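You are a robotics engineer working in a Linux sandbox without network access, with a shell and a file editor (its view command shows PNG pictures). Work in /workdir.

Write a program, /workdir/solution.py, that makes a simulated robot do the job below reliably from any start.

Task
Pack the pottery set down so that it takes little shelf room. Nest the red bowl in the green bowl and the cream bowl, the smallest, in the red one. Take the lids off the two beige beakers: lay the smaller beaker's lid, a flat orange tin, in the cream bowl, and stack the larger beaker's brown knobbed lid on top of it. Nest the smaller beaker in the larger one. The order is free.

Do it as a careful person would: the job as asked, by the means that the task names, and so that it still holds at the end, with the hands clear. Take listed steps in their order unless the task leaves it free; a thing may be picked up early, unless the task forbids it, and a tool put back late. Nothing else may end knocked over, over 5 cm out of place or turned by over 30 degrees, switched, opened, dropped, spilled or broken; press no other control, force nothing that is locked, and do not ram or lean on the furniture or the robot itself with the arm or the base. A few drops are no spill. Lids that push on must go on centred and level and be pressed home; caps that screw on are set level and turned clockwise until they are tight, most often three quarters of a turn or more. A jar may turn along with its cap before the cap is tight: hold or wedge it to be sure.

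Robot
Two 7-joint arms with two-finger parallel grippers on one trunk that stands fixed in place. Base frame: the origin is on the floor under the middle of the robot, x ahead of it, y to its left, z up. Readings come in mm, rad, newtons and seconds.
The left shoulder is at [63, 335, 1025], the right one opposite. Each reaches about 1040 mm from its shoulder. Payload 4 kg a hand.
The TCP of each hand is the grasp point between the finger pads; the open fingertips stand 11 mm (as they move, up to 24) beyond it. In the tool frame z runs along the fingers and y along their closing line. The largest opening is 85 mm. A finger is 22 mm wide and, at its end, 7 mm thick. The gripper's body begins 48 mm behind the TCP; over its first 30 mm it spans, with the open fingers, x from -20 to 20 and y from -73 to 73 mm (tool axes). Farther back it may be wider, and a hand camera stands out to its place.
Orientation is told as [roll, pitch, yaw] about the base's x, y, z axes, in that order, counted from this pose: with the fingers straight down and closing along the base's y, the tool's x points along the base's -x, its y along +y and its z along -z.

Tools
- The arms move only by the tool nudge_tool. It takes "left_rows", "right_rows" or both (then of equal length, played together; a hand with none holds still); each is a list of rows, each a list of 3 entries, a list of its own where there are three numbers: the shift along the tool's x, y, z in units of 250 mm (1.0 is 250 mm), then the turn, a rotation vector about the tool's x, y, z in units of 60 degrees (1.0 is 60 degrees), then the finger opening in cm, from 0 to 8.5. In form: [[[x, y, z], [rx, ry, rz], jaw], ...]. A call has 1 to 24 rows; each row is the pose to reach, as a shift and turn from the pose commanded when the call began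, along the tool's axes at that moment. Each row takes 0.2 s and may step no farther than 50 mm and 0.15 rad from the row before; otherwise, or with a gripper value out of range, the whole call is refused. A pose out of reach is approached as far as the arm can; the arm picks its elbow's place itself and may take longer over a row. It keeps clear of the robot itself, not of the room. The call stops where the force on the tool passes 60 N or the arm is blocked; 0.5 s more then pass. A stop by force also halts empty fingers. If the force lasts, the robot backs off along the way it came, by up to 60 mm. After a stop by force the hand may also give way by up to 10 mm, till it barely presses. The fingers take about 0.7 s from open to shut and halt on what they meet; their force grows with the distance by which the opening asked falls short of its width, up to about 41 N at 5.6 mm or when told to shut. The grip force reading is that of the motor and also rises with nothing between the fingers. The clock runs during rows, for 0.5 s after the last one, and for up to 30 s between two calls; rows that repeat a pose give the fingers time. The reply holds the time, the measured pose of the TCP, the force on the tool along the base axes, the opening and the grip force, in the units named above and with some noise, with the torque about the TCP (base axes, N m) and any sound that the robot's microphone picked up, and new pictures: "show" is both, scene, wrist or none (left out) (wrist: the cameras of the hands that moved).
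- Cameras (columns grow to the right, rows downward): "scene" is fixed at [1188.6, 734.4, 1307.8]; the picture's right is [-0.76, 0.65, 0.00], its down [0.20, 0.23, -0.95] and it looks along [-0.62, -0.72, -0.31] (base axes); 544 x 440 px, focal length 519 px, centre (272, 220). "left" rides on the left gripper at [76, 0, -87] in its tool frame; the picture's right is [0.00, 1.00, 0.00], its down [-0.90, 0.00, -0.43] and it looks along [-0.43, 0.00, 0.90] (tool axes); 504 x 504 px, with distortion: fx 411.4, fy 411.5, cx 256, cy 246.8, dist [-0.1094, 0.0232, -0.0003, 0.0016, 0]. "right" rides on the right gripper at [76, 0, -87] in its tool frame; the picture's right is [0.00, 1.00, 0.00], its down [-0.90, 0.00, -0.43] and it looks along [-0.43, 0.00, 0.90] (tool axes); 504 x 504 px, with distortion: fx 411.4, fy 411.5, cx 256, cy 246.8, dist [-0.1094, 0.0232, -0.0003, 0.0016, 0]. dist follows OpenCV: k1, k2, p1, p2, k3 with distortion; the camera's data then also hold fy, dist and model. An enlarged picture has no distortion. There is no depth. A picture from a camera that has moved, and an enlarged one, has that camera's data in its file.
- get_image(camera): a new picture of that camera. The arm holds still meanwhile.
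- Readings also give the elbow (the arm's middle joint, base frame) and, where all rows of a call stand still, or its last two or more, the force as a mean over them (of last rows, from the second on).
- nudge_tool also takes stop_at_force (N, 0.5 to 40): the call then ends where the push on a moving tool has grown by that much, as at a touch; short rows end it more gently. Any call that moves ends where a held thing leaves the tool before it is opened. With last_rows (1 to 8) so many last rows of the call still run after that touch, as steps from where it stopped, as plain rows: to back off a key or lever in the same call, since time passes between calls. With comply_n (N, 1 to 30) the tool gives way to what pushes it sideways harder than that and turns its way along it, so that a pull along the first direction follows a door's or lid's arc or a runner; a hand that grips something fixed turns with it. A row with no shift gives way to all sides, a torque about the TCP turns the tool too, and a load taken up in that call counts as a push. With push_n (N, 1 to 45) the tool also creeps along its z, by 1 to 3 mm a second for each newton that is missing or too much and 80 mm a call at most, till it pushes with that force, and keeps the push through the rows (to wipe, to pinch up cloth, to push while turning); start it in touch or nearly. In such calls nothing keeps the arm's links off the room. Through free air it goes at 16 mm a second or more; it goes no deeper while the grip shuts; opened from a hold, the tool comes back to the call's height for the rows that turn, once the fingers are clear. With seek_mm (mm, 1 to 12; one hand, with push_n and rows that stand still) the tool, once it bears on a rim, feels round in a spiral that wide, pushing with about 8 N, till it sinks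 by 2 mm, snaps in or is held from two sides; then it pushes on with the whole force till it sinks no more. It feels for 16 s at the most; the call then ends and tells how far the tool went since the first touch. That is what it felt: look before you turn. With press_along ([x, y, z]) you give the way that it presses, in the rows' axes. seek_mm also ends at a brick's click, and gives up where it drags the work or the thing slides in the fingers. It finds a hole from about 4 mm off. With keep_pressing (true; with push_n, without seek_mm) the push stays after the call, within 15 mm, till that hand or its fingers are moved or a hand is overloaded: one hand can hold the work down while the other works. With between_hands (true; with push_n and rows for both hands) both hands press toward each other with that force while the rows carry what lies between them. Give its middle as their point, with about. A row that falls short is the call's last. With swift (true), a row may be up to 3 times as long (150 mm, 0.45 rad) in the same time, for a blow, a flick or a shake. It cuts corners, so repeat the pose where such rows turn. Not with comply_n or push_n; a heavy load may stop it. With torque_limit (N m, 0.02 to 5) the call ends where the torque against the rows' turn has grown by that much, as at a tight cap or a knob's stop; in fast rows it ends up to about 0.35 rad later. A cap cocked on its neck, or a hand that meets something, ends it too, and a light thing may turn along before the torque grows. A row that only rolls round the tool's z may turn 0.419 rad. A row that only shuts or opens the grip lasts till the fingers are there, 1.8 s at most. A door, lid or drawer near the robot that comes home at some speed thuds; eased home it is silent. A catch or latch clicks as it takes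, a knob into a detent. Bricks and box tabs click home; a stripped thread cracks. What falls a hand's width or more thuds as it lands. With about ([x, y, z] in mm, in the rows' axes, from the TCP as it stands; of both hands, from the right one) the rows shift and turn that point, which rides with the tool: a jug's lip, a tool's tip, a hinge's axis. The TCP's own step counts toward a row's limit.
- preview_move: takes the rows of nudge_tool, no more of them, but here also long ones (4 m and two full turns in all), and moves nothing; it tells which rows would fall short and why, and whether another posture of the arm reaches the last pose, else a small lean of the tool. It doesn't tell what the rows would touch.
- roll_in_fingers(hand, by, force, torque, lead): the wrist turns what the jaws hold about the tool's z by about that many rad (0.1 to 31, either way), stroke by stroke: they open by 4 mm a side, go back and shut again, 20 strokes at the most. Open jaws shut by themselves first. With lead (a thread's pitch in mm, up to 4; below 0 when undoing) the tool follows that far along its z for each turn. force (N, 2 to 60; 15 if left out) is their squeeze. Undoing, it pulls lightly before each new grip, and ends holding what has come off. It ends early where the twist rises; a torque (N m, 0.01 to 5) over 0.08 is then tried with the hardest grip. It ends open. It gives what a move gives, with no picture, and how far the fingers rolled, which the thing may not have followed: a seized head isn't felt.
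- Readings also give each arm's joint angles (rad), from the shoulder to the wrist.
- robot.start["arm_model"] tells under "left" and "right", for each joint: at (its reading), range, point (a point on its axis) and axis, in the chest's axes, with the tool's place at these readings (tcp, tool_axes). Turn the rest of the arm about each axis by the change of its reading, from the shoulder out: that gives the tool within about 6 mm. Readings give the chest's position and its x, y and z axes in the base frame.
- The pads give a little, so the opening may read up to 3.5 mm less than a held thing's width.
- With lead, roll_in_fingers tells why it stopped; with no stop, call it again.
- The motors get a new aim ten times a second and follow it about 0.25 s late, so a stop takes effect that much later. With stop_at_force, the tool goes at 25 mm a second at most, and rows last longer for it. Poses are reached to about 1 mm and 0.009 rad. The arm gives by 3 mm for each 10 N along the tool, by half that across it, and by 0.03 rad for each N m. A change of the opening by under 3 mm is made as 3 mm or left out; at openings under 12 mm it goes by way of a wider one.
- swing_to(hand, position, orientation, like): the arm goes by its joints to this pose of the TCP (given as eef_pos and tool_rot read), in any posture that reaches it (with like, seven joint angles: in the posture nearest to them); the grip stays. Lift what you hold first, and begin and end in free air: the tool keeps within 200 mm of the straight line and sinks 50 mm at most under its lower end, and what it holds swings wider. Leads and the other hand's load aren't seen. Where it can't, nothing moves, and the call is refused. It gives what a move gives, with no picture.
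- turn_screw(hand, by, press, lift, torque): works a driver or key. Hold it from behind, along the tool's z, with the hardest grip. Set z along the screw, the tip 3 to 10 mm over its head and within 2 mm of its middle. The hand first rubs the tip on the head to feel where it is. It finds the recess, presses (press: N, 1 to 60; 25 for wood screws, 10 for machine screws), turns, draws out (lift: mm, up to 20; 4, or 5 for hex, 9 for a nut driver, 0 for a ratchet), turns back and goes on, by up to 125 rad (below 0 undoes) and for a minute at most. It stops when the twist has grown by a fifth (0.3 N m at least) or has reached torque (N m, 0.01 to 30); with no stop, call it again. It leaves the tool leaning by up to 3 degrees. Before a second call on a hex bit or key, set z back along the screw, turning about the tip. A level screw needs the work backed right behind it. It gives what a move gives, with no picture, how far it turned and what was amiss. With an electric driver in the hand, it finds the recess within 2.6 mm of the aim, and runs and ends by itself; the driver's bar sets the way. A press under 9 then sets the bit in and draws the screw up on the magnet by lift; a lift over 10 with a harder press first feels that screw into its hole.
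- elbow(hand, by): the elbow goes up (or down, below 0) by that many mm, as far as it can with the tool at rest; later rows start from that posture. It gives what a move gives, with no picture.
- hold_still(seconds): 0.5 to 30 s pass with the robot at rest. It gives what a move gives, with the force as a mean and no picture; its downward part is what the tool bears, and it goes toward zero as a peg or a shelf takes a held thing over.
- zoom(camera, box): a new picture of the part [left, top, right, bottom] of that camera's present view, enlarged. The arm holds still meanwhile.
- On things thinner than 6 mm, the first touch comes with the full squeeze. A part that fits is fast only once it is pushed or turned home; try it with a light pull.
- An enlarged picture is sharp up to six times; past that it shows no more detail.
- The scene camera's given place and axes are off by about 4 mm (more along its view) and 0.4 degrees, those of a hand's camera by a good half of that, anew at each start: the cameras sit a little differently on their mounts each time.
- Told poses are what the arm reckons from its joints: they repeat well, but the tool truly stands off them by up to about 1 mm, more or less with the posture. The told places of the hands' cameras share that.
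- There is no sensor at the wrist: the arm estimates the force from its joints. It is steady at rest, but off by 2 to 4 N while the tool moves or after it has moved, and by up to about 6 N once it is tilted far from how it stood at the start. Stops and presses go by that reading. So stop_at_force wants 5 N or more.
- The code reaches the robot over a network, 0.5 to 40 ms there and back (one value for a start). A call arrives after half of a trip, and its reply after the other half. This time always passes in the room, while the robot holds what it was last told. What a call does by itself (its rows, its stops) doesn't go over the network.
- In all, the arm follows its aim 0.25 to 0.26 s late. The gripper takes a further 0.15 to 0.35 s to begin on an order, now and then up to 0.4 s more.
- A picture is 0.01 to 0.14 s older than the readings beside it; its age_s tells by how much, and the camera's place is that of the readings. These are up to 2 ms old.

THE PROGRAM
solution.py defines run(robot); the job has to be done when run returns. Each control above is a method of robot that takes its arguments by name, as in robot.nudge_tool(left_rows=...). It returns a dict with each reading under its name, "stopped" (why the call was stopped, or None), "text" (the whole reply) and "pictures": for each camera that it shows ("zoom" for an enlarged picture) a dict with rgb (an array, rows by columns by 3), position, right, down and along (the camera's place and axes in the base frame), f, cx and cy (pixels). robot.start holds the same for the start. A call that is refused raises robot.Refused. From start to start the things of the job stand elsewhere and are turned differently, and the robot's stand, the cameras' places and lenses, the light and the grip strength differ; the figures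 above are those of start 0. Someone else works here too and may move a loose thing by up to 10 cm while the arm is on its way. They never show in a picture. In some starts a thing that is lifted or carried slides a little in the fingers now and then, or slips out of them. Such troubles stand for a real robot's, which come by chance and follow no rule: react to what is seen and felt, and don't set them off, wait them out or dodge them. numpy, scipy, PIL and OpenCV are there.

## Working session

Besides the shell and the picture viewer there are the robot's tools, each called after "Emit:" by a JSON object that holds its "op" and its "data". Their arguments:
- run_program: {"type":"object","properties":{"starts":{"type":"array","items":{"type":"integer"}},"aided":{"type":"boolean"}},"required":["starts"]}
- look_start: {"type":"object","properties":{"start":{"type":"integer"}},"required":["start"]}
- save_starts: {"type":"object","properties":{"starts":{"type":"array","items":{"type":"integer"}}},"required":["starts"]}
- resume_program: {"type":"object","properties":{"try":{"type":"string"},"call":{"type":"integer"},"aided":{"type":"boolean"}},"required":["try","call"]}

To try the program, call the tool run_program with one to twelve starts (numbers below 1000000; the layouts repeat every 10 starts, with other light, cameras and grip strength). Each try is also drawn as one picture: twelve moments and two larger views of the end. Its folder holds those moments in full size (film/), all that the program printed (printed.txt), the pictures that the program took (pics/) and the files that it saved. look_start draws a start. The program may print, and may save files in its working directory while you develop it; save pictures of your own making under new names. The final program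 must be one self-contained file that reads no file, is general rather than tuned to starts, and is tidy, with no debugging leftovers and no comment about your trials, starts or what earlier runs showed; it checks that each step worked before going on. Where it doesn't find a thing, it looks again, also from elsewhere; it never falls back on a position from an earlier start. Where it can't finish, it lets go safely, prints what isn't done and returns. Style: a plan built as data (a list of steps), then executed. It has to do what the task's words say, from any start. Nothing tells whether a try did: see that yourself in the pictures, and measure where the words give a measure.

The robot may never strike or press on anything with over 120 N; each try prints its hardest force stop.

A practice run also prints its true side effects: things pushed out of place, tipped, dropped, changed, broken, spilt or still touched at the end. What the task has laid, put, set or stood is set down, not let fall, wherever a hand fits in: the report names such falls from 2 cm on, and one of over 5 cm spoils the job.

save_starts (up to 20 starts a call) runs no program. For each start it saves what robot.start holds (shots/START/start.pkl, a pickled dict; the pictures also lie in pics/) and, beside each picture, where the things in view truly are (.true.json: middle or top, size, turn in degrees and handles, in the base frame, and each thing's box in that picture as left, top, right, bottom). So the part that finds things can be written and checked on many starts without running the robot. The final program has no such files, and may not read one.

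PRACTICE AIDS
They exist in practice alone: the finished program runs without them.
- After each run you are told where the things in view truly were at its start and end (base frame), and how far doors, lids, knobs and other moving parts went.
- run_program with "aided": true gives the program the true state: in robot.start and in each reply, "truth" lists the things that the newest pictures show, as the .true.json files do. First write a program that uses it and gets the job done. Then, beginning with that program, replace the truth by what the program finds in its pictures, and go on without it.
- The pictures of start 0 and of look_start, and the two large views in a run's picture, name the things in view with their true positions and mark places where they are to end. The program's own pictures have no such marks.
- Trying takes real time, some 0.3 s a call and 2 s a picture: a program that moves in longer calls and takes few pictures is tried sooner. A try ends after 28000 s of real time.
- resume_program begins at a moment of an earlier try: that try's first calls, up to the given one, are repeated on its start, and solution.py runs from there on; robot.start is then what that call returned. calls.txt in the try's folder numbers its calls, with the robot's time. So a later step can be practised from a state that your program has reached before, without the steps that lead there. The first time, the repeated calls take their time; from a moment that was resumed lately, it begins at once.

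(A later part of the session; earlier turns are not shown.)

```bash
cd /workdir/dev; cat src/b_vision.py
```

```text
# ----------------------------------------------------------------------------------------------
# Seeing: every piece is found by the circles of its rim
# ----------------------------------------------------------------------------------------------

@dataclass(frozen=True)
class Edge:
    """A circle on a piece. Outward over it, one of the tints (weights of log R, G, B) falls."""
    radius: float
    height: float
    tints: tuple
    bleed: float = 0.0      # pixels by which blur moves the edge outward

    def fall(self, inner, outer):
        """1 or more at a clear edge."""
        return ((inner - outer) @ np.float32(self.tints).T).max(axis=-1) / 0.3


@dataclass(frozen=True)
class Look:
    """How a piece shows in a picture."""
    hue: tuple              # log(red / green) and log(green / blue) inside the rim
    leeway: float           # how far light and gloss may take the hue from that
    edges: tuple

    def hue_gap(self, colours):
        return np.hypot(colours[..., 0] - colours[..., 1] - self.hue[0],
                        colours[..., 1] - colours[..., 2] - self.hue[1])

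    def likeness(self, colours):
        return np.clip(4 - 3.5 * self.hue_gap(colours) / self.leeway, 0, 1)


DARKER, PALER = ((0, -1.5, 0),), ((0, 0, 1),)
LOOKS = {
    "green": Look((-0.13, 0.46), 0.33, (Edge(64.7, 54, ((-2, 2, 0),)),)),
    "red": Look((0.96, 0.07), 0.70, (Edge(60.0, 54, ((1, -2, 1),), -0.5),)),
    "cream": Look((0.07, 0.17), 0.28, (Edge(54.7, 54, PALER, 0.37),)),
    "large": Look((0.25, 0.25), 0.28, (Edge(39.8, 94, DARKER, -0.35), Edge(44.05, 93.5, PALER, 0.35))),
    "small": Look((0.25, 0.25), 0.28, (Edge(26.15, 70, DARKER, -0.35),)),
    "tin": Look((0.55, 0.74), 0.45, (Edge(32.55, 31, ((1, 0, -1),), -0.66),)),
    "lid": Look((0.40, 0.45), 0.27, (Edge(43.1, 7, ((1, -2, 0), (1, 0, -1))),)),
}

# Edges of a fully open finger in the tool frame: two ends, and the way to the brighter side.
FINGER_EDGES = (((11, 43.7, -24), (11, 43.7, 4), (0, 1, 0)),
                ((11, 44.7, -26.1), (11, 47.5, -26.1), (0, 0, 1.5)),
                ((-11, 42.6, -22), (-11, 42.6, 6), (0, -1, 0)),
                ((-8, 42.6, 11.2), (6, 42.6, 11.2), (0, -1, 0)))


@dataclass
class Sighting:
    place: Place
    sight: np.ndarray       # from the camera to the middle of the rim
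    seen: float             # share of the rim that nothing hides
    match: float            # share of that which shows as an edge where it should

    @property
    def merit(self):
        return self.match * math.sqrt(self.seen)

    def at_level(self, level):
        """The place on the same line of sight where the piece stands upright at that height."""
        return Place(self.place.foot + self.sight * (level - self.place.foot[2]) / self.sight[2])


class View:
    """One picture, with its camera and with what is known to hide things in it."""

    def __init__(self, picture, offset=0.0):
        self.origin = np.asarray(picture["position"], float) + offset
        self.axes = np.array([picture[k] for k in ("right", "down", "along")], float)
        self.focal = np.float32([picture["f"], picture.get("fy", picture["f"])])
        self.centre = np.float32([picture["cx"], picture["cy"]])
        self.lens = [float(k) for k in picture.get("dist", (0, 0, 0, 0))[:4]]
        self.colours = np.log(cv2.GaussianBlur(np.float32(picture["rgb"]), (0, 0), 0.8) + 12)
        self.free = np.ones(self.colours.shape[:2], np.float32)

    def pixels(self, points):
        local = np.float32(points - self.origin) @ np.float32(self.axes.T)
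        depth = np.maximum(local[..., 2], 1)
        x, y = (np.clip(local[..., k] / depth, -1.0, 1.0) for k in (0, 1))
        k1, k2, p1, p2 = self.lens
        r2 = x * x + y * y
        gain = 1 + r2 * (k1 + k2 * r2)
        x, y = (x * gain + 2 * p1 * x * y + p2 * (r2 + 2 * x * x),
                y * gain + 2 * p2 * x * y + p1 * (r2 + 2 * y * y))
        return np.stack([x, y], -1) * self.focal + self.centre

    def read(self, points):
        """(log colours, whether in plain view) at a table of points."""
        pixels = self.pixels(points)
        parts = np.array_split(pixels, 1 + len(pixels) // 30000)
        colours, free = (np.concatenate([cv2.remap(image, part, None, cv2.INTER_LINEAR) for part in parts])
                         for image in (self.colours, self.free))
        return colours, free > 0.99

    def share(self, centre, radius):
        """How much of a level circle is in plain view."""
        return self.read(centre + radius * spokes(UP, 36)[None])[1].mean()

    def grain(self, point):
        """The size of a pixel there."""
        return norm(point - self.origin) / float(self.focal[0])

    def hide(self, points):
        """Disregard the part of the picture that the convex body round these points covers."""
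        cv2.fillConvexPoly(self.free, cv2.convexHull(np.int32(self.pixels(points))), 0)

    def hide_rings(self, place, rings, margin):
        self.hide(np.vstack([place.at(z) + (r + margin) * spokes(place.axis, 32) for r, z in rings]))

    def hide_fingers(self, pose, opening):
        tcp, axes = pose
        tip, half = fingertip(opening), opening / 2
        pad = ((12, half - 1, tip + 1), (12, half + 8, tip + 1), (12, half - 1, tip - 60), (14, half + 17, tip - 25))
        link = ((15, half + 2, tip - 38), (16, half + 26, tip - 36), (20, half / 2 + 52, -60), (20, half / 2, -60))
        for part, side in itertools.product((pad, link), (1, -1)):
            self.hide(tcp + np.vstack([np.multiply(part, (s, side, 1)) for s in (1, -1)]) @ axes.T)


def camera_offset(view, pose):
    """How far the camera sits off its told place (tool axes), judged by the open fingers."""
    tcp, axes = pose
    mirrors = ([1, 1, 1], [1, -1, 1])
    points = np.vstack([np.linspace(a, b, 10) * m for a, b, _ in FINGER_EDGES for m in mirrors])
    across = np.vstack([np.tile(way, (10, 1)) * m for _, _, way in FINGER_EDGES for m in mirrors])
    offset = np.zeros(3)
    for step, width, enough in ((1.0, 0.8, 0.4), (0.2, 0.35, 1.5)):
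        trials = offset + step * lattice(*[np.arange(-7, 8)] * 3)
        bright, dark = (view.read(tcp + (points + by * across - trials[:, None]) @ axes.T)[0][..., 1]
                        for by in (width, -width))
        offset = trials[np.minimum(bright - dark, enough).mean(axis=1).argmax()]
    return offset


def rough_scores(view, look, feet, turns, slack):
    """How well the rim shows for each of many guesses that are good to about slack mm."""
    rays = np.swapaxes(turns @ spokes(UP, 32).T, -1, -2)
    scores = []
    for edge in look.edges:
        centres = (feet + edge.height * turns[..., 2])[:, None]
        (inner, free_in), (outer, free_out) = (view.read(centres + (edge.radius + by) * rays)
                                               for by in (-slack, slack))
        score = np.clip(edge.fall(inner, outer), 0, 1) * look.likeness(inner)
        scores.append(np.where(free_in & free_out, score, 0.3).mean(axis=1))
    return np.mean(scores, axis=0)


def edge_points(view, look, edge, place, reach):
    """(points, strengths, share in view) of the best edge on each spoke, within reach of the circle."""
    centre, rays = place.at(edge.height), spokes(place.axis, 80)
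    step = view.grain(centre) / 2
    span, count = max(3, round(0.7 / step)), math.ceil(reach / step)
    offsets = np.arange(-count - 2 * span, count + span + 1) * step
    colours, free = view.read(centre + (edge.radius + offsets)[:, None, None] * rays)
    body, inner, middle, outer = (slice(k * span, k * span + 2 * count + 1) for k in range(4))
    fall = np.where(free[inner] & free[outer], edge.fall(colours[inner], colours[outer]), 0)
    own, offsets = fall * look.likeness(colours[body]), offsets[middle, None]
    best = np.argmax(own * (1 - 0.5 * (offsets / reach) ** 2), axis=0), np.arange(len(rays))
    peak = np.clip(fall - 0.7 * fall[best], 0, None) * (np.abs(offsets - offsets[best[0], 0]) < (span + 1) * step)
    found = (offsets * peak).sum(axis=0) / (peak.sum(axis=0) + 1e-9)
    seen = free[inner][count] & free[outer][count]
    return (centre + (edge.radius + found)[:, None] * rays)[seen], np.clip(own[best], 0, 1)[seen], seen.mean()


def misses(view, points, edge, place):
    """How far outside the circle the lines of sight through the points pass."""
    centre, sights = place.at(edge.height), points - view.origin
    hits = view.origin + sights * ((centre - view.origin) @ place.axis / (sights @ place.axis))[:, None]
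    return np.linalg.norm(hits - centre, axis=1) - edge.radius - edge.bleed * view.grain(centre)


def fit_rim(view, look, place, prior):
    """Sighting of the piece, from a place within a few mm; prior(place) gives further residuals."""
    height, slack = look.edges[0].height, 0.6 + view.grain(place.foot)

    def moved(change):
        axis = unit(place.axis + change[3:] @ spokes(place.axis, 4)[:2] / 50)
        return Place(place.at(height) + change[:3] - height * axis, axis)

    def residuals(change):
        trial = moved(change)
        return np.concatenate([weight * misses(view, points, edge, trial) for edge, points, weight in found]
                              + [prior(trial)])

    for reach in (5, 4, 3, 2, 1.5, 1.5):
        found, hits = [], []
        for edge in look.edges:
            points, strength, seen = edge_points(view, look, edge, place, reach * slack)
            miss = misses(view, points, edge, place) / slack
            found.append((edge, points, strength / (1 + (1.5 * miss / reach) ** 2) / slack))
            hits += list((strength > 0.35) & (np.abs(miss) < 0.9))
        place = moved(least_squares(residuals, np.zeros(5), max_nfev=4).x)
    return Sighting(place, place.at(height) - view.origin, seen, float(np.mean(hits or 0)))


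def has_hue(view, look, centres, axis=UP, count=48):
    """For each centre: whether what lies inside a rim round it is more like this piece than any other."""
    colours, free = view.read(centres[:, None] + (look.edges[0].radius - 6) * spokes(axis, count))
    likest = np.min([other.hue_gap(colours) for other in LOOKS.values()], axis=0)
    alike = free & (look.hue_gap(colours) < np.minimum(look.leeway, likest + 0.03))
    return alike.sum(axis=1) > np.maximum(free.sum(axis=1) / 2, count / 12)


def best_sighting(view, look, feet, turns, prior_from):
    """The best fit that starts from one of the guesses, under the prior that belongs to its start."""
    scores = rough_scores(view, look, feet, turns, 2.5)
    turns = np.broadcast_to(turns, (len(feet), 3, 3))
    sightings = []
    while not sightings or (len(sightings) < 3 and sightings[-1].match < 0.9 and scores.max() > 0.4):
        k = scores.argmax()
        start = Place(feet[k], turns[k][:, 2])
        sightings.append(fit_rim(view, look, start, prior_from(start)))
        scores[np.linalg.norm(feet - feet[k], axis=1) < 10] = 0
    return max(sightings, key=lambda sighting: sighting.merit)


def scatter(place, pivot, axes, spread):
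    """Guesses (feet, turns) near a place: shifted along the axes and turned about them at the pivot."""
    draws = np.random.default_rng(0).normal(size=(4000, 6)) * spread * np.linspace(0, 1.5, 4000)[:, None]
    turns = Rotation.from_rotvec(draws[:, 3:] @ axes.T, degrees=True).as_matrix()
    return pivot + draws[:, :3] @ axes.T + turns @ (place.foot - pivot), turns @ turn_onto(UP, place.axis)


def credible(view, look, sighting, covered=False):
    rim = sighting.place.at(look.edges[0].height)
    return sighting.match > 0.6 and sighting.seen > 0.15 and (
        covered or has_hue(view, look, rim[None], sighting.place.axis)[0])


def find_standing(view, name, feet, covered=False):
    """Sighting of a piece that stands on about one of the foot places; of a covered one only the rim shows."""
    look = LOOKS[name]
    radius, height = look.edges[0].radius, look.edges[0].height
    if not covered:
        feet = feet[has_hue(view, look, feet + height * UP, count=8)]
    if not len(feet):
        return None

    def prior(start, upright, level):
        return lambda place: np.r_[upright * place.axis[:2], level * (place.at(height) - start.at(height))[2]]

    def upright_from(start):
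        """A short arc tells little of height and tilt."""
        return prior(start, 25, 0.1) if view.share(start.at(height), radius) > 0.65 else prior(start, 100, 2)

    sighting = best_sighting(view, look, feet, np.eye(3), upright_from)
    if 0.3 < sighting.match < 0.9 and sighting.seen > 0.65 and not covered:
        guesses = scatter(sighting.place, sighting.place.at(height), np.eye(3), [3, 3, 8, 12, 12, 0])
        tilted = best_sighting(view, look, *guesses, lambda start: prior(start, 4, 0.1))
        if tilted.match > max(0.85, sighting.match + 0.1):
            sighting = tilted
    return sighting if credible(view, look, sighting, covered) else None


def find_held(view, name, pose, gripped, last):
    """Sighting of the piece in the fingers, which may have slid or swung since they shut on it."""
    shape, look, (tcp, axes) = SHAPES[name], LOOKS[name], pose
    pads = tcp + (fingertip(shape.width) - 6) * axes[:, 2]
    height = (pads - gripped.foot) @ gripped.axis
    by_rim = shape.grip == "rim"

    def prior(place):
        slide, swing = place.at(height) - gripped.at(height), place.axis - gripped.axis
        if by_rim:
            wall = np.interp(height, *np.transpose(shape.outline)[::-1]) - shape.width / 2
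            gaps = np.r_[0.1 * slide, 0.6 * slide @ gripped.axis, 40 * swing,
                         0.5 * (norm(np.cross(pads - place.foot, place.axis)) - wall)]
        else:
            gaps = np.r_[slide @ axes * [0.2, 0.4, 0.2], swing @ axes * [25, 50, 25]]
        return 1.5 * np.arcsinh(gaps / 1.5)

    guesses = scatter(last, pads, axes, [4, 1, 5, 7, 7, 7] if by_rim else [4, 1.5, 5, 2, 8, 1])
    sighting = best_sighting(view, look, *guesses, lambda start: prior)
    return sighting if credible(view, look, sighting) else None
```

```bash
cd /workdir/dev; cat src/c_scene.py src/d_hand.py
```

```text
# ----------------------------------------------------------------------------------------------
# What stands where
# ----------------------------------------------------------------------------------------------

def near(foot, reach, levels, step=3):
    """Foot places within reach of this one in plan, at these heights over it."""
    offsets = np.arange(-reach, reach + 1, step)
    return foot + lattice(offsets, offsets, levels)


def best_of(sightings):
    """The clearest of the sightings; a close one counts for more."""
    return max(filter(None, sightings), key=lambda s: s.merit - norm(s.sight) / 2000, default=None)


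def search(view, name, levels):
    """Sighting of a piece anywhere in the picture, its foot at about one of the levels."""
    middle = view.origin + view.axes[2] * (levels[0] - view.origin[2]) / view.axes[2, 2]
    sighting = find_standing(view, name, near(middle * [1, 1, 0], 420, levels, step=5))
    if sighting and sighting.merit > 0.7 and levels[0] - 18 < sighting.place.foot[2] < levels[-1] + 15:
        return sighting
    return None


def table_level(views):
    """Height of the table, from how large the bowls look; None if none shows."""
    levels = views[0].origin[2] + np.arange(-800, -300, 20)
    first = next(filter(None, (search(view, name, levels) for name in ("green", "red") for view in views)), None)
    if first is None:
        return None
    others = (search(view, name, first.place.foot[2:]) for view in views for name in ("green", "red", "cream"))
    return float(np.median([s.place.foot[2] for s in [first, *others] if s]))


class Scene:
    """The places of the pieces that stand, kept up from the pictures."""

    def __init__(self):
        self.table = None
        self.places = {}
        self.homes = []         # where pieces have stood: the table lies between, and is clear there

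    def pile(self, name):
        """The pieces that stand in one pile with this one, itself included, from the lowest up."""
        foot = self.places[name].foot
        names = [n for n, place in self.places.items() if apart(place.foot, foot) < 28]
        return sorted(names, key=lambda n: self.places[n].foot[2] - SHAPES[n].radius / 2)

    def above(self, name):
        pile = self.pile(name)
        return pile[pile.index(name) + 1:]

    def posts(self, skip=()):
        """The pieces as upright cylinders (x, y, top, radius)."""
        posts = []
        for name, place in self.places.items():
            if name not in skip:
                sag = math.sin(math.radians(place.tilt))
                posts += [(*(place.at(z) + r * sag * UP), r) for r, z in SHAPES[name].outline]
        return np.reshape(posts, (-1, 4))

    def top(self, name):
        return self.places[name].at(SHAPES[name].height)

    def seat(self, step):
        """Where the foot of the step's piece is to end."""
        return self.places[step.onto].foot + SEATS[step.piece, step.onto] * UP

    def is_done(self, step):
        if not {step.piece, step.onto} <= set(self.places):
            return False
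        place, seat = self.places[step.piece], self.seat(step)
        return apart(place.foot, seat) < 14 and -10 < place.foot[2] - seat[2] < 5.5 and place.tilt < 16

    def over_table(self, point):
        hull = cv2.convexHull(np.float32(self.homes))
        return cv2.pointPolygonTest(hull, (float(point[0]), float(point[1])), True) > -15

    def free_spots(self, name):
        """Places on the table, between where the pieces have stood, with room for this piece."""
        posts, spots = self.posts([name]), []
        for part, (a, b) in itertools.product((0, 1, 0.5, 0.25, 0.75), itertools.combinations(self.homes, 2)):
            spot = np.array([*(a + part * (b - a)), self.table])
            room = np.min(np.linalg.norm(posts[:, :2] - spot[:2], axis=1) - posts[:, 3], initial=1e3)
            if room > SHAPES[name].radius + 35 and all(apart(spot, other) > 50 for other in spots):
                spots.append(spot)
        return spots

    def note(self, name, place):
        self.places[name] = place
        if all(apart(place.foot, home) > 30 for home in self.homes):
            self.homes.append(place.foot[:2].copy())

    def levels(self, name):
        return self.table + np.arange(0, SHAPES[name].highest + 1, 12)

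    def bearer(self, views, piece, place, onto):
        """Place of `onto` if it is what bears the piece there: if hidden by its height, else by its rim."""
        seat = SEATS[piece, onto]
        foot = place.foot - seat * UP
        if seat >= SHAPES[onto].height:
            return Place(foot) if -12 < foot[2] - self.table < 45 else None
        sightings = []
        feet = near(foot, 15, (6, 0, -6, -12, -18))
        for view in map(copy.deepcopy, views):
            view.hide_rings(place, SHAPES[piece].outline[-1:], 0)
            sightings.append(find_standing(view, onto, feet[feet[:, 2] > self.table - 8], covered=True))
        best = best_of(sightings)
        return best.place if best and best.merit > 0.45 else None

    def read_survey(self, views):
        """Find all pieces anew; a place that was known more exactly is kept if it still holds."""
        self.table = self.table or table_level(views)
        if self.table is None:
            return
        found = {}
        for name in ("lid", "tin", "cream", "red", "green", "small", "large"):
            sighting = None if name in found else best_of(search(v, name, self.levels(name)) for v in views)
            if sighting:
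                level, beaker = sighting.place.foot[2] - self.table, BEAKERS.get(name)
                if beaker and level > SEATS[name, beaker] - 19:
                    found[name] = sighting.at_level(self.table + SEATS[name, beaker])
                    found[beaker] = Place(found[name].foot - SEATS[name, beaker] * UP)
                else:
                    found[name] = sighting.at_level(self.table) if level < 3 else sighting.place
        for step in reversed(PLAN):
            if step.piece in found and step.onto not in found:
                place = self.bearer(views, step.piece, found[step.piece], step.onto)
                if place:
                    found[step.onto] = place if SHAPES[step.onto].highest else Place(np.r_[place.foot[:2], self.table])
        unmoved = {name for name, old in self.places.items() if name in found
                   and apart(old.foot, found[name].foot) < 10 and abs(old.foot[2] - found[name].foot[2]) < 12}
        unmoved |= {name for name in self.places if name not in found and unmoved & set(self.above(name))}
        self.places = {name: self.places[name] for name in unmoved}
        for name in set(found) - unmoved:
            self.note(name, found[name])

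    def update(self, view, name):
        """Find a piece again in a close picture; what bears it has moved along. Tell whether it showed."""
        old, pile = self.places[name].foot, self.pile(name)
        whole = view.share(self.top(name), SHAPES[name].radius) > 0.65
        sighting = find_standing(view, name, near(old, 15, (-12, -6, 0, 6, 12) if whole else (0,)))
        if not sighting or sighting.match < 0.75:
            wider = find_standing(view, name, near(old, 124, (0,), step=4))
            sighting = best_of([sighting, wider if wider and wider.merit > 0.45 else None])
        if sighting is None:
            return False
        shift = sighting.place.foot - old
        if norm(shift) > 8 and abs(shift[2]) < 15:
            for other in pile:
                self.note(other, Place(self.places[other].foot + shift * [1, 1, 0], self.places[other].axis))
        self.note(name, sighting.place)
        return True

    def is_gone(self, view, name):
        """Whether the picture plainly shows that the rim of a piece is not where it was."""
        if view.share(self.top(name), SHAPES[name].radius) < 0.2:
            return False
        return rough_scores(view, LOOKS[name], near(self.places[name].foot, 9, (0,)), np.eye(3), 2.5).max() < 0.33


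# ----------------------------------------------------------------------------------------------
# One arm
# ----------------------------------------------------------------------------------------------

class Hand:
    """Moves one arm along poses (TCP, tool axes) of the base frame."""
    TOUCH = 7               # N

    def __init__(self, robot, name):
        self.robot, self.name, self.reading = robot, name, robot.start
        self.jaw = 85.0
        self.holding = None     # name of the held piece
        self.held = None        # its place in the tool frame
        self.gripped = None     # the same, as it was when the fingers shut
        self.camera_offset = None
        self.last_look = None   # (view, pose)
        model = robot.start["arm_model"][name]
        chest = np.array(robot.start["chest axes"]).T
        points = np.array(model["point"]) @ chest.T + robot.start["chest position"]
        self.shoulder = points[1]
        self.span = norm(points[3] - points[1]) + norm(points[5] - points[3]) - 11
        self.wrist = norm(np.subtract(model["tcp"], model["point"][5]))
        self.wrist_limit = math.degrees(model["range"][5][1]) - 5
        self.side = 1 if name == "left" else -1

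    @property
    def pose(self):
        axes = Rotation.from_euler("xyz", self.reading[self.name + "_tool_rot"]).as_matrix()
        return np.array(self.reading[self.name + "_eef_pos"]), axes @ FINGERS_DOWN

    @property
    def width(self):
        return self.reading[self.name + "_grip_width"]

    def toward(self, point):
        return bearing(np.asarray(point) - self.shoulder)

    def heading(self, tcp, axes):
        """Bearing of the tool's x, counted so that it never jumps within the wrist's range."""
        return self.toward(tcp) + wrap(bearing(axes[:, 0]) - self.toward(tcp))

    def spare_reach(self, tcp, axes):
        """How much farther the wrist could go; below 0 the pose is out of reach."""
        arm = tcp - self.wrist * axes[:, 2] - self.shoulder
        bend = math.degrees(math.acos(np.clip(unit(arm) @ axes[:, 2], -1, 1)))
        slack = math.degrees(math.acos(min(1.0, norm(arm) / (self.span + 11))))
        return min(self.span - norm(arm), norm(arm) - 300,
                   5 * (self.wrist_limit - bend + 1.1 * slack))

    def eased(self, tcp, axes):
        """The pose, with the tool leaning outward as far as it takes to reach it."""
        across = np.cross(tcp - self.shoulder, UP)
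        for lean in range(0, 60, 2):
            leaning = turn(across, lean) @ axes
            if self.spare_reach(tcp, leaning) >= 0:
                return tcp, leaning
        return tcp, axes

    def _call(self, control, **arguments):
        try:
            self.reading = control(**arguments)
        except self.robot.Refused as refusal:
            raise Trouble(f"the {self.name} arm refused: {refusal}") from refusal
        return self.reading["stopped"]

    def _nudge(self, rows, **options):
        stopped = self._call(self.robot.nudge_tool, **{self.name + "_rows": rows}, **options)
        if self.holding and ("left the tool" in (stopped or "") or self.width < 1.5):
            label, self.holding = SHAPES[self.holding].label, None
            raise Trouble(f"the {label} slipped out of the fingers")
        return stopped

    def follow(self, poses, pace=40.0, feel=False):
        """Go through the poses at `pace` mm a row. With `feel`, stop at a touch and return True."""
        track = [self.pose, *poses]
        spins = [Rotation.from_matrix(a[1].T @ b[1]).as_rotvec() for a, b in zip(track, track[1:])]
        costs = [max(norm(b[0] - a[0]) / pace, norm(spin) / 0.12, 1e-6)
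                 for a, b, spin in zip(track, track[1:], spins)]
        marks = np.r_[0, np.cumsum(costs)]
        aims = []
        for mark in np.linspace(0, marks[-1], math.ceil(marks[-1]) + 1)[1:]:
            k = min(np.searchsorted(marks, mark), len(costs)) - 1
            part = (mark - marks[k]) / costs[k]
            aims.append((track[k][0] + part * (track[k + 1][0] - track[k][0]),
                         track[k][1] @ Rotation.from_rotvec(part * spins[k]).as_matrix()))
        options = {"stop_at_force": self.TOUCH} if feel else {}
        for first in range(0, len(aims), 24):
            tcp, axes = self.pose
            batch = aims[first:first + 24]
            rows = [[(axes.T @ (p - tcp) / 250).tolist(),
                     (Rotation.from_matrix(axes.T @ a).as_rotvec(degrees=True) / 60).tolist(),
                     self.jaw / 10] for p, a in batch]
            stopped = self._nudge(rows, **options)
            if stopped and feel:
                return True
            tcp, axes = self.pose
            twist = Rotation.from_matrix(axes.T @ batch[-1][1]).magnitude()
            if stopped or norm(tcp - batch[-1][0]) > 5 or twist > 0.04:
                raise Trouble(f"the {self.name} hand did not get there ({stopped or 'out of reach'})")
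        return False

    def shift(self, by, pace=20.0, feel=False):
        tcp, axes = self.pose
        return self.follow([self.eased(tcp + by, axes)], pace, feel)

    def set_jaw(self, opening):
        self.jaw = float(np.clip(opening, 0, 85))
        self._nudge([[[0, 0, 0], [0, 0, 0], self.jaw / 10]] * 3)
        return self.width

    def let_go(self, opening):
        self.holding = None
        self.set_jaw(opening)

    def unwind(self, tcp, axes):
        """Swing through free air to a pose, in the plain elbow-up posture."""
        like = [-self.side * math.radians(self.toward(tcp)), 0.2, 0.0, 1.2, 0.0, 1.2, 0.0]
        angles = Rotation.from_matrix(axes @ FINGERS_DOWN).as_euler("xyz")
        self._call(self.robot.swing_to, hand=self.name, position=tcp.tolist(),
                   orientation=angles.tolist(), like=like)

    def hold(self, name, place):
        self.holding = name
        self.held = self.gripped = place.seen_from(self.pose)

    def held_place(self, pose=None):
        return self.held.carried_by(pose or self.pose)

    def discs(self, pose):
        if self.holding:
            return discs_of(pose, self.width, SHAPES[self.holding], self.held_place(pose))
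        return discs_of(pose, self.jaw)

    def look(self):
        """A view from this hand, with the fingers and their piece blanked out; the hold is measured anew."""
        self._call(self.robot.get_image, camera=self.name)
        picture, pose = self.reading["pictures"][self.name], self.pose
        if self.camera_offset is None:
            self.camera_offset = camera_offset(View(picture), pose)
        view = View(picture, pose[1] @ self.camera_offset)
        view.hide_fingers(pose, self.width)
        if self.holding:
            sighting = find_held(view, self.holding, pose, self.gripped.carried_by(pose), self.held_place())
            if sighting:
                self.held = sighting.place.seen_from(pose)
            view.hide_rings(self.held_place(), SHAPES[self.holding].outline, 2)
        self.last_look = view, pose
        return view

    def would_see(self, pose, points):
        """The share of the points that the camera would see from a pose, past fingers and piece."""
        view, (tcp, axes) = self.last_look
        return view.read(tcp + (points[None] - pose[0]) @ pose[1] @ axes.T)[1].mean()


# ----------------------------------------------------------------------------------------------
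# Grips, clearance and routes
# ----------------------------------------------------------------------------------------------

@dataclass
class Grip:
    """The TCP and the tool's axes against an upright piece's foot, the fingers leaning along x."""
    offset: np.ndarray
    axes: np.ndarray
    pitch: float = 0.0

    def pose(self, foot, yaw, axis=UP):
        spin = turn_onto(UP, axis) @ turn(UP, yaw)
        return foot + spin @ self.offset, spin @ self.axes


def make_grip(offset, axes, pitch=0.0):
    back = turn(UP, -bearing(axes[:, 2]))
    return Grip(back @ offset, back @ axes, pitch)


def grips_for(shape, max_pitch):
    """The ways to take a piece; a leaning hand reaches farther and grips with its lower corner."""
    for pitch in np.arange(5 if shape.grip == "pinch" else 0, max_pitch + 1, 5):
        pad = np.array([-min(7, pitch / 4), 0, fingertip(shape.width)])
        if shape.grip == "pinch":
            axes = pitched(pitch)
            yield make_grip((shape.height - shape.depth) * UP - axes @ pad, axes, pitch)
            continue
        (knee, knee_height), (rim, height) = shape.outline[-2:]
        wall = pitched(math.degrees(math.atan2(rim - knee, height - knee_height)))
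        spot = np.array([shape.width / 2 - rim, 0, height]) + shape.depth * wall[:, 2]
        for roll in (90, -90):
            axes = wall @ turn(UP, roll) @ turn([0, 1, 0], pitch)
            yield make_grip(spot - axes @ pad, axes, pitch)


def hand_balls(opening):
    """The hand as balls (x, y, z, radius) in the tool frame; the first two are the fingertips."""
    tip, half = fingertip(opening), opening / 2
    pairs = [(half + 5, tip - 10, 10), (half + 7, tip - 28, 12), (half + 18, tip - 48, 16),
             (half / 2 + 36, -60, 18)]
    balls = [(0, s * y, z, r) for y, z, r in pairs for s in (1, -1)]
    balls += [(0, 0, -80, 34), (0, 0, -125, 42), (-38, 0, -105, 20), (86, 0, -101, 23),
              (62, 25, -155, 26), (62, -25, -155, 26)]
    return np.array(balls + [(0, 0, -z, 48) for z in (185, 245, 305)], float)


def discs_of(pose, opening, shape=None, place=None):
    """Hand and held piece as level discs (x, y, lowest z, radius)."""
    tcp, axes = pose
    balls = hand_balls(opening)
    discs = np.c_[tcp + balls[:, :3] @ axes.T, balls[:, 3]]
    discs[:, 2] -= balls[:, 3]
    if shape is None:
        return discs
    sag = math.sin(math.radians(place.tilt))
    rings = list(shape.outline)
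    rings += [((a[0] + b[0]) / 2, (a[1] + b[1]) / 2) for a, b in zip(rings, rings[1:])]
    return np.vstack([discs, [(*(place.at(z) - r * sag * UP), r) for r, z in rings]])


def overlap(discs, posts, margin):
    """How far the discs must rise to clear the posts (x, y, top, radius) within margin of them."""
    if not len(posts):
        return -1e3
    gap = np.linalg.norm(discs[:, None, :2] - posts[None, :, :2], axis=2)
    near = gap < discs[:, None, 3] + posts[None, :, 3] + margin
    return float(np.where(near, posts[None, :, 2] - discs[:, None, 2], -1e3).max())


def blend(hand, start, end, part):
    """Tool axes part of the way from one pose to another, turning about the vertical."""
    swing = hand.heading(*end) - hand.heading(*start)
    first = turn(UP, part * swing) @ start[1]
    last = turn(UP, (part - 1) * swing) @ end[1]
    rest = Rotation.from_matrix(first.T @ last).as_rotvec()
    return first @ Rotation.from_rotvec(part * rest).as_matrix()
```

```bash
cd /workdir/dev; cat src/e_job.py; cat src/x_log.py
```

```text
# ----------------------------------------------------------------------------------------------
# Choosing routes, hands and grips
# ----------------------------------------------------------------------------------------------

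def route(scene, hand, goal, via):
    """(poses, length) from here to the goal; a piece is carried as low as what stands near allows."""
    start = hand.pose
    corners = np.array([start[0][:2], *via, goal[0][:2]])
    marks = np.r_[0, np.cumsum(np.linalg.norm(np.diff(corners, axis=0), axis=1) + 1e-6)]
    swing = abs(hand.heading(*goal) - hand.heading(*start))
    parts = np.linspace(0, 1, 2 + int(marks[-1] / 15 + swing / 8))
    floor = (scene.table or 0) + (25 if hand.holding else 150)
    least = 0 if hand.holding else min(start[0][2], goal[0][2])
    posts, poses = scene.posts(), []
    for part in parts:
        plan = [np.interp(part * marks[-1], marks, corners[:, k]) for k in (0, 1)]
        pose = np.array([*plan, 0.0]), blend(hand, start, goal, part)
        discs = hand.discs(pose)
        pose[0][2] = max(least, floor - discs[:, 2].min(), overlap(discs, posts, 22) + 10)
        poses.append(pose)
    heights = np.array([pose[0][2] for pose in poses])
    heights[0], heights[-1] = max(heights[0], start[0][2]), max(heights[-1], goal[0][2])
    ramp = np.abs(parts[:, None] - parts[None, :]) * marks[-1] * 0.8
    for pose, height in zip(poses, (heights[None, :] - ramp).max(axis=1)):
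        pose[0][2] = height
    return poses, marks[-1]


def best_route(scene, hand, goal):
    """Poses to the goal or, with a piece, to the lowest free height over it; round things rather than over."""
    start, vias = hand.pose[0], [()]
    if hand.holding and apart(start, goal[0]) > 120:
        across = unit(np.cross(goal[0] - start, UP))
        carried = hand.held_place().foot - start
        for part, aside in itertools.product((0.3, 0.5, 0.7), (-120, -80, -40, 40, 80, 120)):
            via = start + part * (goal[0] - start) + aside * across
            if scene.over_table(via + carried):
                vias.append((via[:2],))
    routes = [route(scene, hand, goal, via) for via in vias]
    poses, _ = min(routes, key=lambda r: np.mean([tcp[2] for tcp, _ in r[0]]) + 0.12 * r[1])
    rise = [(start + part * (poses[0][0] - start), poses[0][1]) for part in (0.33, 0.67)]
    return [hand.eased(*pose) for pose in rise + poses + ([] if hand.holding else [goal])]


def free_yaws(scene, hand, grip, name, foot, opening, skip, rise):
    """{yaw: cost} of the ways round an upright piece from which the hand reaches it freely."""
    posts, yaws = scene.posts(skip), {}
    for aside in range(-100, 101, 10):
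        yaw = hand.toward(foot) + aside
        tcp, axes = grip.pose(foot, yaw)
        spare = hand.spare_reach(tcp + rise * UP, axes)
        if spare < 0 or abs(hand.heading(tcp, axes) - hand.toward(tcp)) > 135:
            continue
        discs = np.vstack([discs_of((tcp - back * axes[:, 2], axes), opening) for back in (0, 45)])
        if overlap(discs, posts, 3) < 0:
            tight = sum(overlap(discs, posts, margin) > -8 for margin in (10, 20, 35))
            yaws[yaw] = abs(aside) / 40 + 2 * tight + max(0, 20 - spare) / 10
    if name == "small":     # the beakers are not quite round: leave room to turn both ways
        return {yaw: cost + 4 * sum(all(abs(yaw + by - other) > 1 for other in yaws) for by in (-20, 20))
                for yaw, cost in yaws.items()}
    return yaws


def yaws_to_take(scene, hand, grip, name, foot=None):
    """Free yaws for taking a piece from where it stands, or from another foot place."""
    skip = scene.pile(name) if foot is None else [name]
    foot = scene.places[name].foot if foot is None else foot
    return free_yaws(scene, hand, grip, name, foot, SHAPES[name].opening, skip, 15)


def yaws_to_put(scene, hand, grip, name, foot, onto=None):
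    skip = [name] + (scene.pile(onto) if onto else [])
    rise = np.clip(scene.top(onto)[2] - foot[2] + 10, 10, 60) if onto else 10
    return free_yaws(scene, hand, grip, name, foot, SHAPES[name].width + 16, skip, rise)


@dataclass
class Way:
    """How a piece is taken."""
    cost: float
    hand: Hand
    grip: Grip
    yaw: float


def best_way(scene, hands, name, target, step=None, start=None):
    """The best way to take a piece such that it can be put on the target; None if there is none."""
    ways = []
    for hand, grip in itertools.product(hands, grips_for(SHAPES[name], step.max_pitch if step else 60)):
        take = yaws_to_take(scene, hand, grip, name, start)
        put = take and yaws_to_put(scene, hand, grip, name, target, step and step.onto)
        if put:
            yaw = min(take, key=take.get)
            ways.append(Way(take[yaw] + min(put.values()) + grip.pitch / 10, hand, grip, yaw))
    return min(ways, key=lambda way: way.cost, default=None)


def best_halt(scene, hands, name, step=None):
    """(spot, way) to stand a piece on the table; with a step, such that the step can be done from there."""
    halts = []
    for spot in scene.free_spots(name):
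        there = best_way(scene, hands, name, spot)
        cost = there and there.cost + apart(scene.places[name].foot, spot) / 150
        if there and step:
            onward = best_way(scene, hands, name, scene.seat(step), step, spot)
            cost = onward and cost + 2 * onward.cost + apart(spot, scene.seat(step)) / 150
        if cost:
            halts.append((cost, spot, there))
    if not halts:
        raise Trouble(f"there is no way to carry the {SHAPES[name].label}")
    return min(halts, key=lambda halt: halt[0])[1:]


def level_grip(hand):
    """The grip as it now is, turned so that the held piece is upright."""
    axes = turn_onto(hand.held_place().axis, UP) @ hand.pose[1]
    return make_grip(-axes @ hand.held.foot, axes)


def put_pose(hand, foot, heading):
    """The pose that stands the held piece upright on the foot place, the tool's x at that bearing."""
    grip = level_grip(hand)
    return grip.pose(foot, heading - bearing(grip.axes[:, 0]))


def peek_pose(scene, hand, pose, name, distance):
    """A pose beside the given one from which the camera sees the named piece past the held one."""
    foot, top = hand.held_place(pose).foot, scene.top(name)
    rim, posts = top + SHAPES[name].radius * spokes(UP, 24), scene.posts()

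    def beside(way):
        return pose[0] + distance * way + (top[2] + distance / 7 - foot[2]) * UP, pose[1]

    def worth(way):
        there = beside(way)
        return (min(hand.would_see(there, rim), 0.7) + 2 * scene.over_table(foot + distance * way)
                + min(hand.spare_reach(*there), 0) / 200 - apart(there[0], hand.pose[0]) / 1200
                - max(overlap(hand.discs(there), posts, 22) + 10, 0) / 150)

    return beside(max(spokes(UP, 18), key=worth))


def lookout(hands, point):
    """(hand, pose) that looks down on a point from close by, as steeply as it can."""
    hand = min(hands, key=lambda hand: apart(hand.shoulder, point))
    for pitch in range(25, 66, 5):
        axes = pitched(pitch, hand.toward(point))
        tcp = point - axes @ [-25, 0, 165]
        if hand.spare_reach(tcp, axes) >= 0:
            break
    return hand, (tcp, axes)


def high_lookouts(hands, ahead, pitch, asides):
    return [(hand, (hand.shoulder + [ahead, aside * hand.side, 255], pitched(pitch)))
            for hand in hands for aside in asides]


# ----------------------------------------------------------------------------------------------
# The job
# ----------------------------------------------------------------------------------------------

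class Packer:
    """Carries out the steps of the plan."""
    ROUNDS = 24             # steps, repeats included

    def __init__(self, robot):
        self.hands = [Hand(robot, "left"), Hand(robot, "right")]
        self.scene = Scene()
        self.released = {}      # bearing of the jaws when a bowl was last let go in another

    # ---- moving about ----

    def travel(self, hand, goal):
        for other in self.hands:
            if other is not hand:
                self.park(other)
        if not hand.holding:
            goal = goal[0] + max(0, overlap(hand.discs(goal), self.scene.posts(), 15) + 10) * UP, goal[1]
        hand.follow(best_route(self.scene, hand, goal), 30 if hand.holding else 45)

    def park(self, hand):
        spot = hand.shoulder + [330, 150 * hand.side, 155]
        if norm(hand.pose[0] - spot) > 20:
            hand.follow(best_route(self.scene, hand, (spot, pitched(15))), 45)

    # ---- looking ----

    def survey(self):
        """Find all pieces from high up; for what is missing, look again from close by and from elsewhere."""
        scene, views = self.scene, []
        spots = {name: scene.top(name) for name in scene.places}

        def close_lookouts():
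            spots.update({name: scene.top(name) for name in scene.places})
            wanted = [n for n in spots if n not in scene.places or (SHAPES[n].grip == "rim" and not scene.above(n))]
            return [lookout(self.hands, spots[name]) for name in wanted]

        for lookouts in (lambda: high_lookouts(self.hands, 520, 36, (120, -170)), close_lookouts,
                         lambda: high_lookouts(self.hands, 600, 48, (280, -20, -300))):
            for hand, pose in lookouts():
                hand.jaw = 85
                self.travel(hand, pose)
                views.append(hand.look())
            scene.read_survey(views)
            if len(scene.places) == len(SHAPES):
                return

    def find_again(self, view, name):
        if not self.scene.update(view, name):
            raise Trouble(f"the {SHAPES[name].label} is not where it was")

    def check(self, view, step):
        """Measure how the piece of a step sits, and that what is to bear it is there."""
        self.find_again(view, step.piece)
        place = self.scene.bearer([view], step.piece, self.scene.places[step.piece], step.onto)
        if place is None:
            raise Trouble(f"the {SHAPES[step.onto].label} does not show under the {SHAPES[step.piece].label}")
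        if SHAPES[step.onto].grip == "rim":
            self.scene.note(step.onto, place)

    def inspect(self, step):
        hand, pose = lookout(self.hands, self.scene.top(step.piece))
        hand.jaw = 85
        self.travel(hand, pose)
        self.check(hand.look(), step)

    # ---- taking ----

    def take(self, way, name):
        """Grip a piece and lift it a little, watching on the way in that it stays where it is."""
        scene, hand, shape = self.scene, way.hand, SHAPES[name]
        hand.jaw = shape.opening
        for back, leeway in ((110, 18), (40, 8), (0, 6)):
            place = scene.places[name]
            tcp, axes = way.grip.pose(place.foot, way.yaw, place.axis)
            pose = tcp - back * axes[:, 2], axes
            if back > 50:
                self.travel(hand, pose)
            elif back:
                hand.follow([pose])
            elif hand.follow([(tcp - 35 * axes[:, 2], axes), pose], 10, feel=True):
                raise Trouble(f"the fingers met something at the {shape.label}")
            if not scene.update(hand.look(), name) and back:
                raise Trouble(f"the {shape.label} is not where it was")
            if apart(scene.top(name), place.at(shape.height)) > leeway:
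                raise Trouble(f"the {shape.label} has moved")
        width = hand.set_jaw(0)
        if name == "small":
            width = self.find_narrow_side(way, width)
        if not max(shape.width - 6, 1.5) < width < shape.width + 11:
            raise Trouble(f"missed the {shape.label} (the jaws read {width:.0f} mm)")
        del scene.places[name]
        hand.hold(name, place)
        hand.shift(14 * UP, 10)
        hand.look()

    def find_narrow_side(self, way, width):
        """Grip the smaller beaker anew, turned a little, until the pads lie on its narrow sides."""
        hand, foot = way.hand, self.scene.places["small"].foot
        free = yaws_to_take(self.scene, hand, way.grip, "small")

        def regrip(yaw):
            hand.set_jaw(SHAPES["small"].opening)
            hand.follow([way.grip.pose(foot, yaw)], 10)
            return hand.set_jaw(0)

        tried = {way.yaw: width}
        for yaw in (way.yaw + 20, way.yaw - 20):
            if width > 57.5 and any(abs(yaw - other) < 6 for other in free):
                tried[yaw] = width = regrip(yaw)
        best = min(tried, key=tried.get)
        return width if width < tried[best] + 0.5 else regrip(best)

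    # ---- putting ----

    def best_heading(self, hand, foot, onto=None):
        """Bearing of the tool's x at which to put the held piece down.

        The bowls are not quite round either: one that stayed high is let go an eighth of
        a right angle's worth of sides farther round.
        """
        name, grip = hand.holding, level_grip(hand)
        yaws = yaws_to_put(self.scene, hand, grip, name, foot, onto)
        if not yaws:
            raise Trouble(f"the hand cannot put the {SHAPES[name].label} there as it holds it")
        for yaw in yaws:
            jaws = yaw + bearing(grip.axes[:, 1])
            if onto and name in self.released:
                yaws[yaw] += 2 * math.cos(math.radians(8 * (jaws - self.released[name])))
            elif onto in self.released and SHAPES[name].grip == "rim":
                yaws[yaw] -= math.cos(math.radians(8 * (jaws - self.released[onto])))
            if apart(hand.held_place().foot, foot) < 28:
                yaws[yaw] += abs(wrap(yaw - bearing(hand.pose[1][:, 2]))) / 25
        return min(yaws, key=yaws.get) + bearing(grip.axes[:, 0])

    def bring(self, hand, step):
        """Carry the held piece over its seat, looking at the seat on the way; return the heading."""
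        scene = self.scene
        heading = self.best_heading(hand, scene.seat(step), step.onto)
        if apart(hand.held_place().foot, scene.seat(step)) < 28:
            if abs(wrap(heading - bearing(hand.pose[1][:, 0]))) < 40:
                return heading
        for distance in (85, 120, 170):
            planned = scene.seat(step)
            self.travel(hand, peek_pose(scene, hand, put_pose(hand, planned, heading), step.onto, distance))
            found = scene.update(hand.look(), step.onto)
            if found and apart(scene.seat(step), planned) < 15:
                self.travel(hand, put_pose(hand, scene.seat(step), heading))
                hand.look()
                return heading
            heading = self.best_heading(hand, scene.seat(step), step.onto)
        raise Trouble(f"the {SHAPES[step.onto].label} is not where it was")

    def lower(self, hand, step, heading):
        """Let the held piece down into its seat, by feel, as far as there is room for the fingers."""
        scene = self.scene
        vessel = [name for name in scene.pile(step.onto) if SHAPES[name].grip == "rim"][-1:]
        for twist in step.twists:
            seat = scene.seat(step)
            tcp, axes = put_pose(hand, seat, heading + twist)
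            tips = discs_of((tcp, axes), hand.width)[:2, 2].min() - 3.3 * abs(axes[2, 0])
            short = max(scene.top(step.onto)[2] + step.finger_gap - tips, -3)
            heights = np.linspace(hand.pose[0][2], tcp[2] + short, 5)
            poses = [hand.eased(np.r_[tcp[:2], z], axes) for z in heights]
            hand.follow(poses[:1], 10)
            hand.follow(poses[1:], 5, feel=True)
            view = hand.look()
            if any(scene.is_gone(view, name) for name in vessel):
                raise Trouble(f"the {SHAPES[step.onto].label} is not where it was")
            place = hand.held_place()
            if apart(place.foot, seat) < 10 and place.foot[2] < seat[2] + short + 12 and place.tilt < 12:
                return
            hand.shift(8 * UP, 5)
        raise Trouble(f"the {SHAPES[step.piece].label} does not go into its seat")

    def release(self, hand, foot, opening):
        """Open, draw the hand back and return its view of the piece."""
        self.scene.note(hand.holding, Place(foot))
        hand.let_go(opening)
        along = hand.pose[1][:, 2]
        hand.shift(22 * unit(UP - along), 8)
        hand.jaw = 85
        hand.shift(15 * UP - 75 * along, 30)
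        return hand.look()

    def put(self, hand, step):
        self.lower(hand, step, self.bring(hand, step))
        if SHAPES[step.piece].grip == "rim":
            self.released[step.piece] = bearing(hand.pose[1][:, 1])
        room = 6 if step.finger_gap < 0 else 14
        self.check(self.release(hand, self.scene.seat(step), hand.width + room), step)

    def set_down(self, hand, spot):
        """Stand the held piece on the table."""
        name, heading = hand.holding, self.best_heading(hand, spot)
        self.travel(hand, put_pose(hand, spot, heading))
        hand.look()
        tcp, axes = put_pose(hand, spot, heading)
        hand.follow([hand.eased(tcp + 15 * UP, axes)], 20)
        hand.follow([(tcp - 4 * UP, axes)], 5, feel=True)
        self.find_again(self.release(hand, spot, SHAPES[name].opening), name)

    # ---- steps ----

    def advance(self, step):
        """Do the step or, where that cannot be done in one go, the next move toward it."""
        scene = self.scene
        blocking = [name for name in scene.above(step.piece) + scene.above(step.onto) if name != step.piece]
        way = None if blocking else best_way(scene, self.hands, step.piece, scene.seat(step), step)
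        if way:
            self.take(way, step.piece)
            self.put(way.hand, step)
        else:
            name = scene.pile(blocking[0])[-1] if blocking else step.piece
            spot, way = best_halt(scene, self.hands, name, None if blocking else step)
            self.take(way, name)
            self.set_down(way.hand, spot)

    def free_hands(self):
        """Stand a held piece on the table, and draw low hands up."""
        for hand in self.hands:
            if hand.holding:
                here, grip = hand.held_place().foot, level_grip(hand)
                spots = [spot for spot in self.scene.free_spots(hand.holding)
                         if yaws_to_put(self.scene, hand, grip, hand.holding, spot)]
                if not spots:
                    raise Trouble(f"there is no room to put the {SHAPES[hand.holding].label} down")
                self.set_down(hand, min(spots, key=lambda spot: apart(spot, here)))
            elif self.scene.table and hand.pose[0][2] < self.scene.table + 170:
                if hand.jaw < hand.width - 1:
                    hand.let_go(hand.width + 10)
                hand.shift(25 * UP - 30 * hand.pose[1][:, 2])

    def start_afresh(self):
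        """Empty the hands and find out how things stand."""
        scene = self.scene
        self.free_hands()
        known = dict(scene.places)
        self.survey()
        for step in PLAN:
            if {step.piece, step.onto} <= set(scene.places) and scene.places[step.piece] is not known.get(step.piece):
                if step.onto in scene.pile(step.piece) and not scene.above(step.piece):
                    self.inspect(step)

    def next_step(self):
        """The first step that is not done, whose pieces are in sight and whose base is in its place."""
        undone = [step for step in PLAN if not self.scene.is_done(step)]
        return next((step for step in undone if {step.piece, step.onto} <= set(self.scene.places)
                     and all(step.onto != other.piece for other in undone)), None)

    def work(self):
        for hand in self.hands:
            hand.unwind(hand.shoulder + [400, 0, 230], pitched(30))
        unsure = True
        for _ in range(self.ROUNDS):
            try:
                if unsure:
                    self.start_afresh()
                    unsure = False
                if self.next_step():
                    self.advance(self.next_step())
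                    continue
                for step in PLAN:
                    if self.scene.is_done(step) and not self.scene.above(step.piece):
                        self.inspect(step)
                if not self.next_step():
                    return
            except Trouble as trouble:
                print(f"Looking again: {trouble}.")
                unsure = True

    def finish(self):
        """Leave nothing in the hands and take them clear."""
        self.free_hands()
        for hand in self.hands:
            self.park(hand)


def run(robot):
    packer = Packer(robot)
    for part in (packer.work, packer.finish):
        try:
            part()
        except Trouble as trouble:
            print(f"Stopped: {trouble}.")
    undone = [str(step) for step in PLAN if not packer.scene.is_done(step)]
    print("Not done: " + "; ".join(undone) + "." if undone else "The set is packed.")


import pickle, traceback
LOG = []; TRUTH = {}
def tkey(t):
    n = t['name']; m = max(t['size'])
    if n.startswith('tin of'): return 'tin'
    if 'teapot lid' in n: return 'lid'
    if 'beaker' in n: return 'large' if m > 85 else 'small'
    if 'bowl' in n: return 'green' if m > 125 else 'red' if m > 115 else 'cream'
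    return n
def _i(v): return ','.join(str(int(round(x))) for x in v)
def _err(n, p):
    return p.at(SHAPES[n].height/2) - TRUTH[n]['centre'] if n in LOG[-1]['now'] else np.zeros(3)
_look = Hand.look
def look(self):
    before = self.holding and self.held_place()
    view = _look(self); rep = self.reading
    now = {tkey(t): t for t in rep.get('truth', []) if 'size' in t}; TRUTH.update(now)
    pic = dict(rep['pictures'][self.name]); pic['rgb'] = cv2.imencode('.png', pic['rgb'])[1]
    import sys
    LOG.append(dict(kind=sys._getframe(1).f_code.co_name, hand=self.name, pic=pic, now=now, truth=dict(TRUTH), pose=self.pose, width=self.width, holding=self.holding, off=self.pose[1] @ self.camera_offset,
                    held=self.holding and (self.held.foot, self.held.axis), gripped=self.holding and (self.gripped.foot, self.gripped.axis), table=P[0].scene.table,
                    places={k: (v.foot.copy(), v.axis.copy()) for k, v in P[0].scene.places.items()}, t=rep.get('time_s')))
    if self.holding:
        p = self.held_place(); e = _err(self.holding, p); d = p.foot - before.foot
        if norm(d) < 1e-6: print(f' #{len(LOG)-1} held {self.holding} NOT FOUND')
        elif norm(e) > 4 or norm(d) > (12 if LOG[-1]['kind'] == 'take' else 5): print(f' #{len(LOG)-1} held {self.holding} d {_i(d)} tilt {p.tilt:.0f} err {_i(e)} w {self.width}')
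    return view
Hand.look = look
_update = Scene.update
def update(self, view, name):
    old = self.places[name]; ok = _update(self, view, name); p = self.places[name]; e = _err(name, p)
    if not ok: print(f' #{len(LOG)-1} {LOG[-1]["kind"]} {name} NOT FOUND')
    elif norm(e) > 4 or norm(p.foot-old.foot) > 7 or p.tilt > 5: print(f' #{len(LOG)-1} {LOG[-1]["kind"]} {name} d {_i(p.foot-old.foot)} tilt {p.tilt:.0f} err {_i(e)}')
    return ok
Scene.update = update
_survey = Scene.read_survey
def read_survey(self, views):
    _survey(self, views)
    bad = {n: _i(p.at(SHAPES[n].height/2) - TRUTH[n]['centre']) for n, p in self.places.items() if n in TRUTH and norm(p.at(SHAPES[n].height/2) - TRUTH[n]['centre']) > 7}
    if bad or len(self.places) < 7 or abs(self.table-850) > 2.5: print(f' #{len(LOG)-1} survey table {self.table} missing {set(SHAPES)-set(self.places)} bad {bad}')
Scene.read_survey = read_survey
_check = Packer.check
def check(self, view, step):
    _check(self, view, step); d = self.scene.places[step.piece].foot - self.scene.seat(step)
    if not self.scene.is_done(step) or norm(d) > 5: print(f' #{len(LOG)-1} check {step.piece} {_i(d)} done {self.scene.is_done(step)}')
Packer.check = check
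_take = Packer.take
def take(self, way, name):
    print(f'{name}:{way.hand.name[0]}{way.grip.pitch}', end=' '); _take(self, way, name)
Packer.take = take
P = []; _init = Packer.__init__
def init(self, robot): _init(self, robot); P.append(self)
Packer.__init__ = init
_run = run
def run(robot):
    try: _run(robot)
    except Exception: print(traceback.format_exc()[-900:])
    pickle.dump(LOG, open('log.pkl', 'wb'))
```

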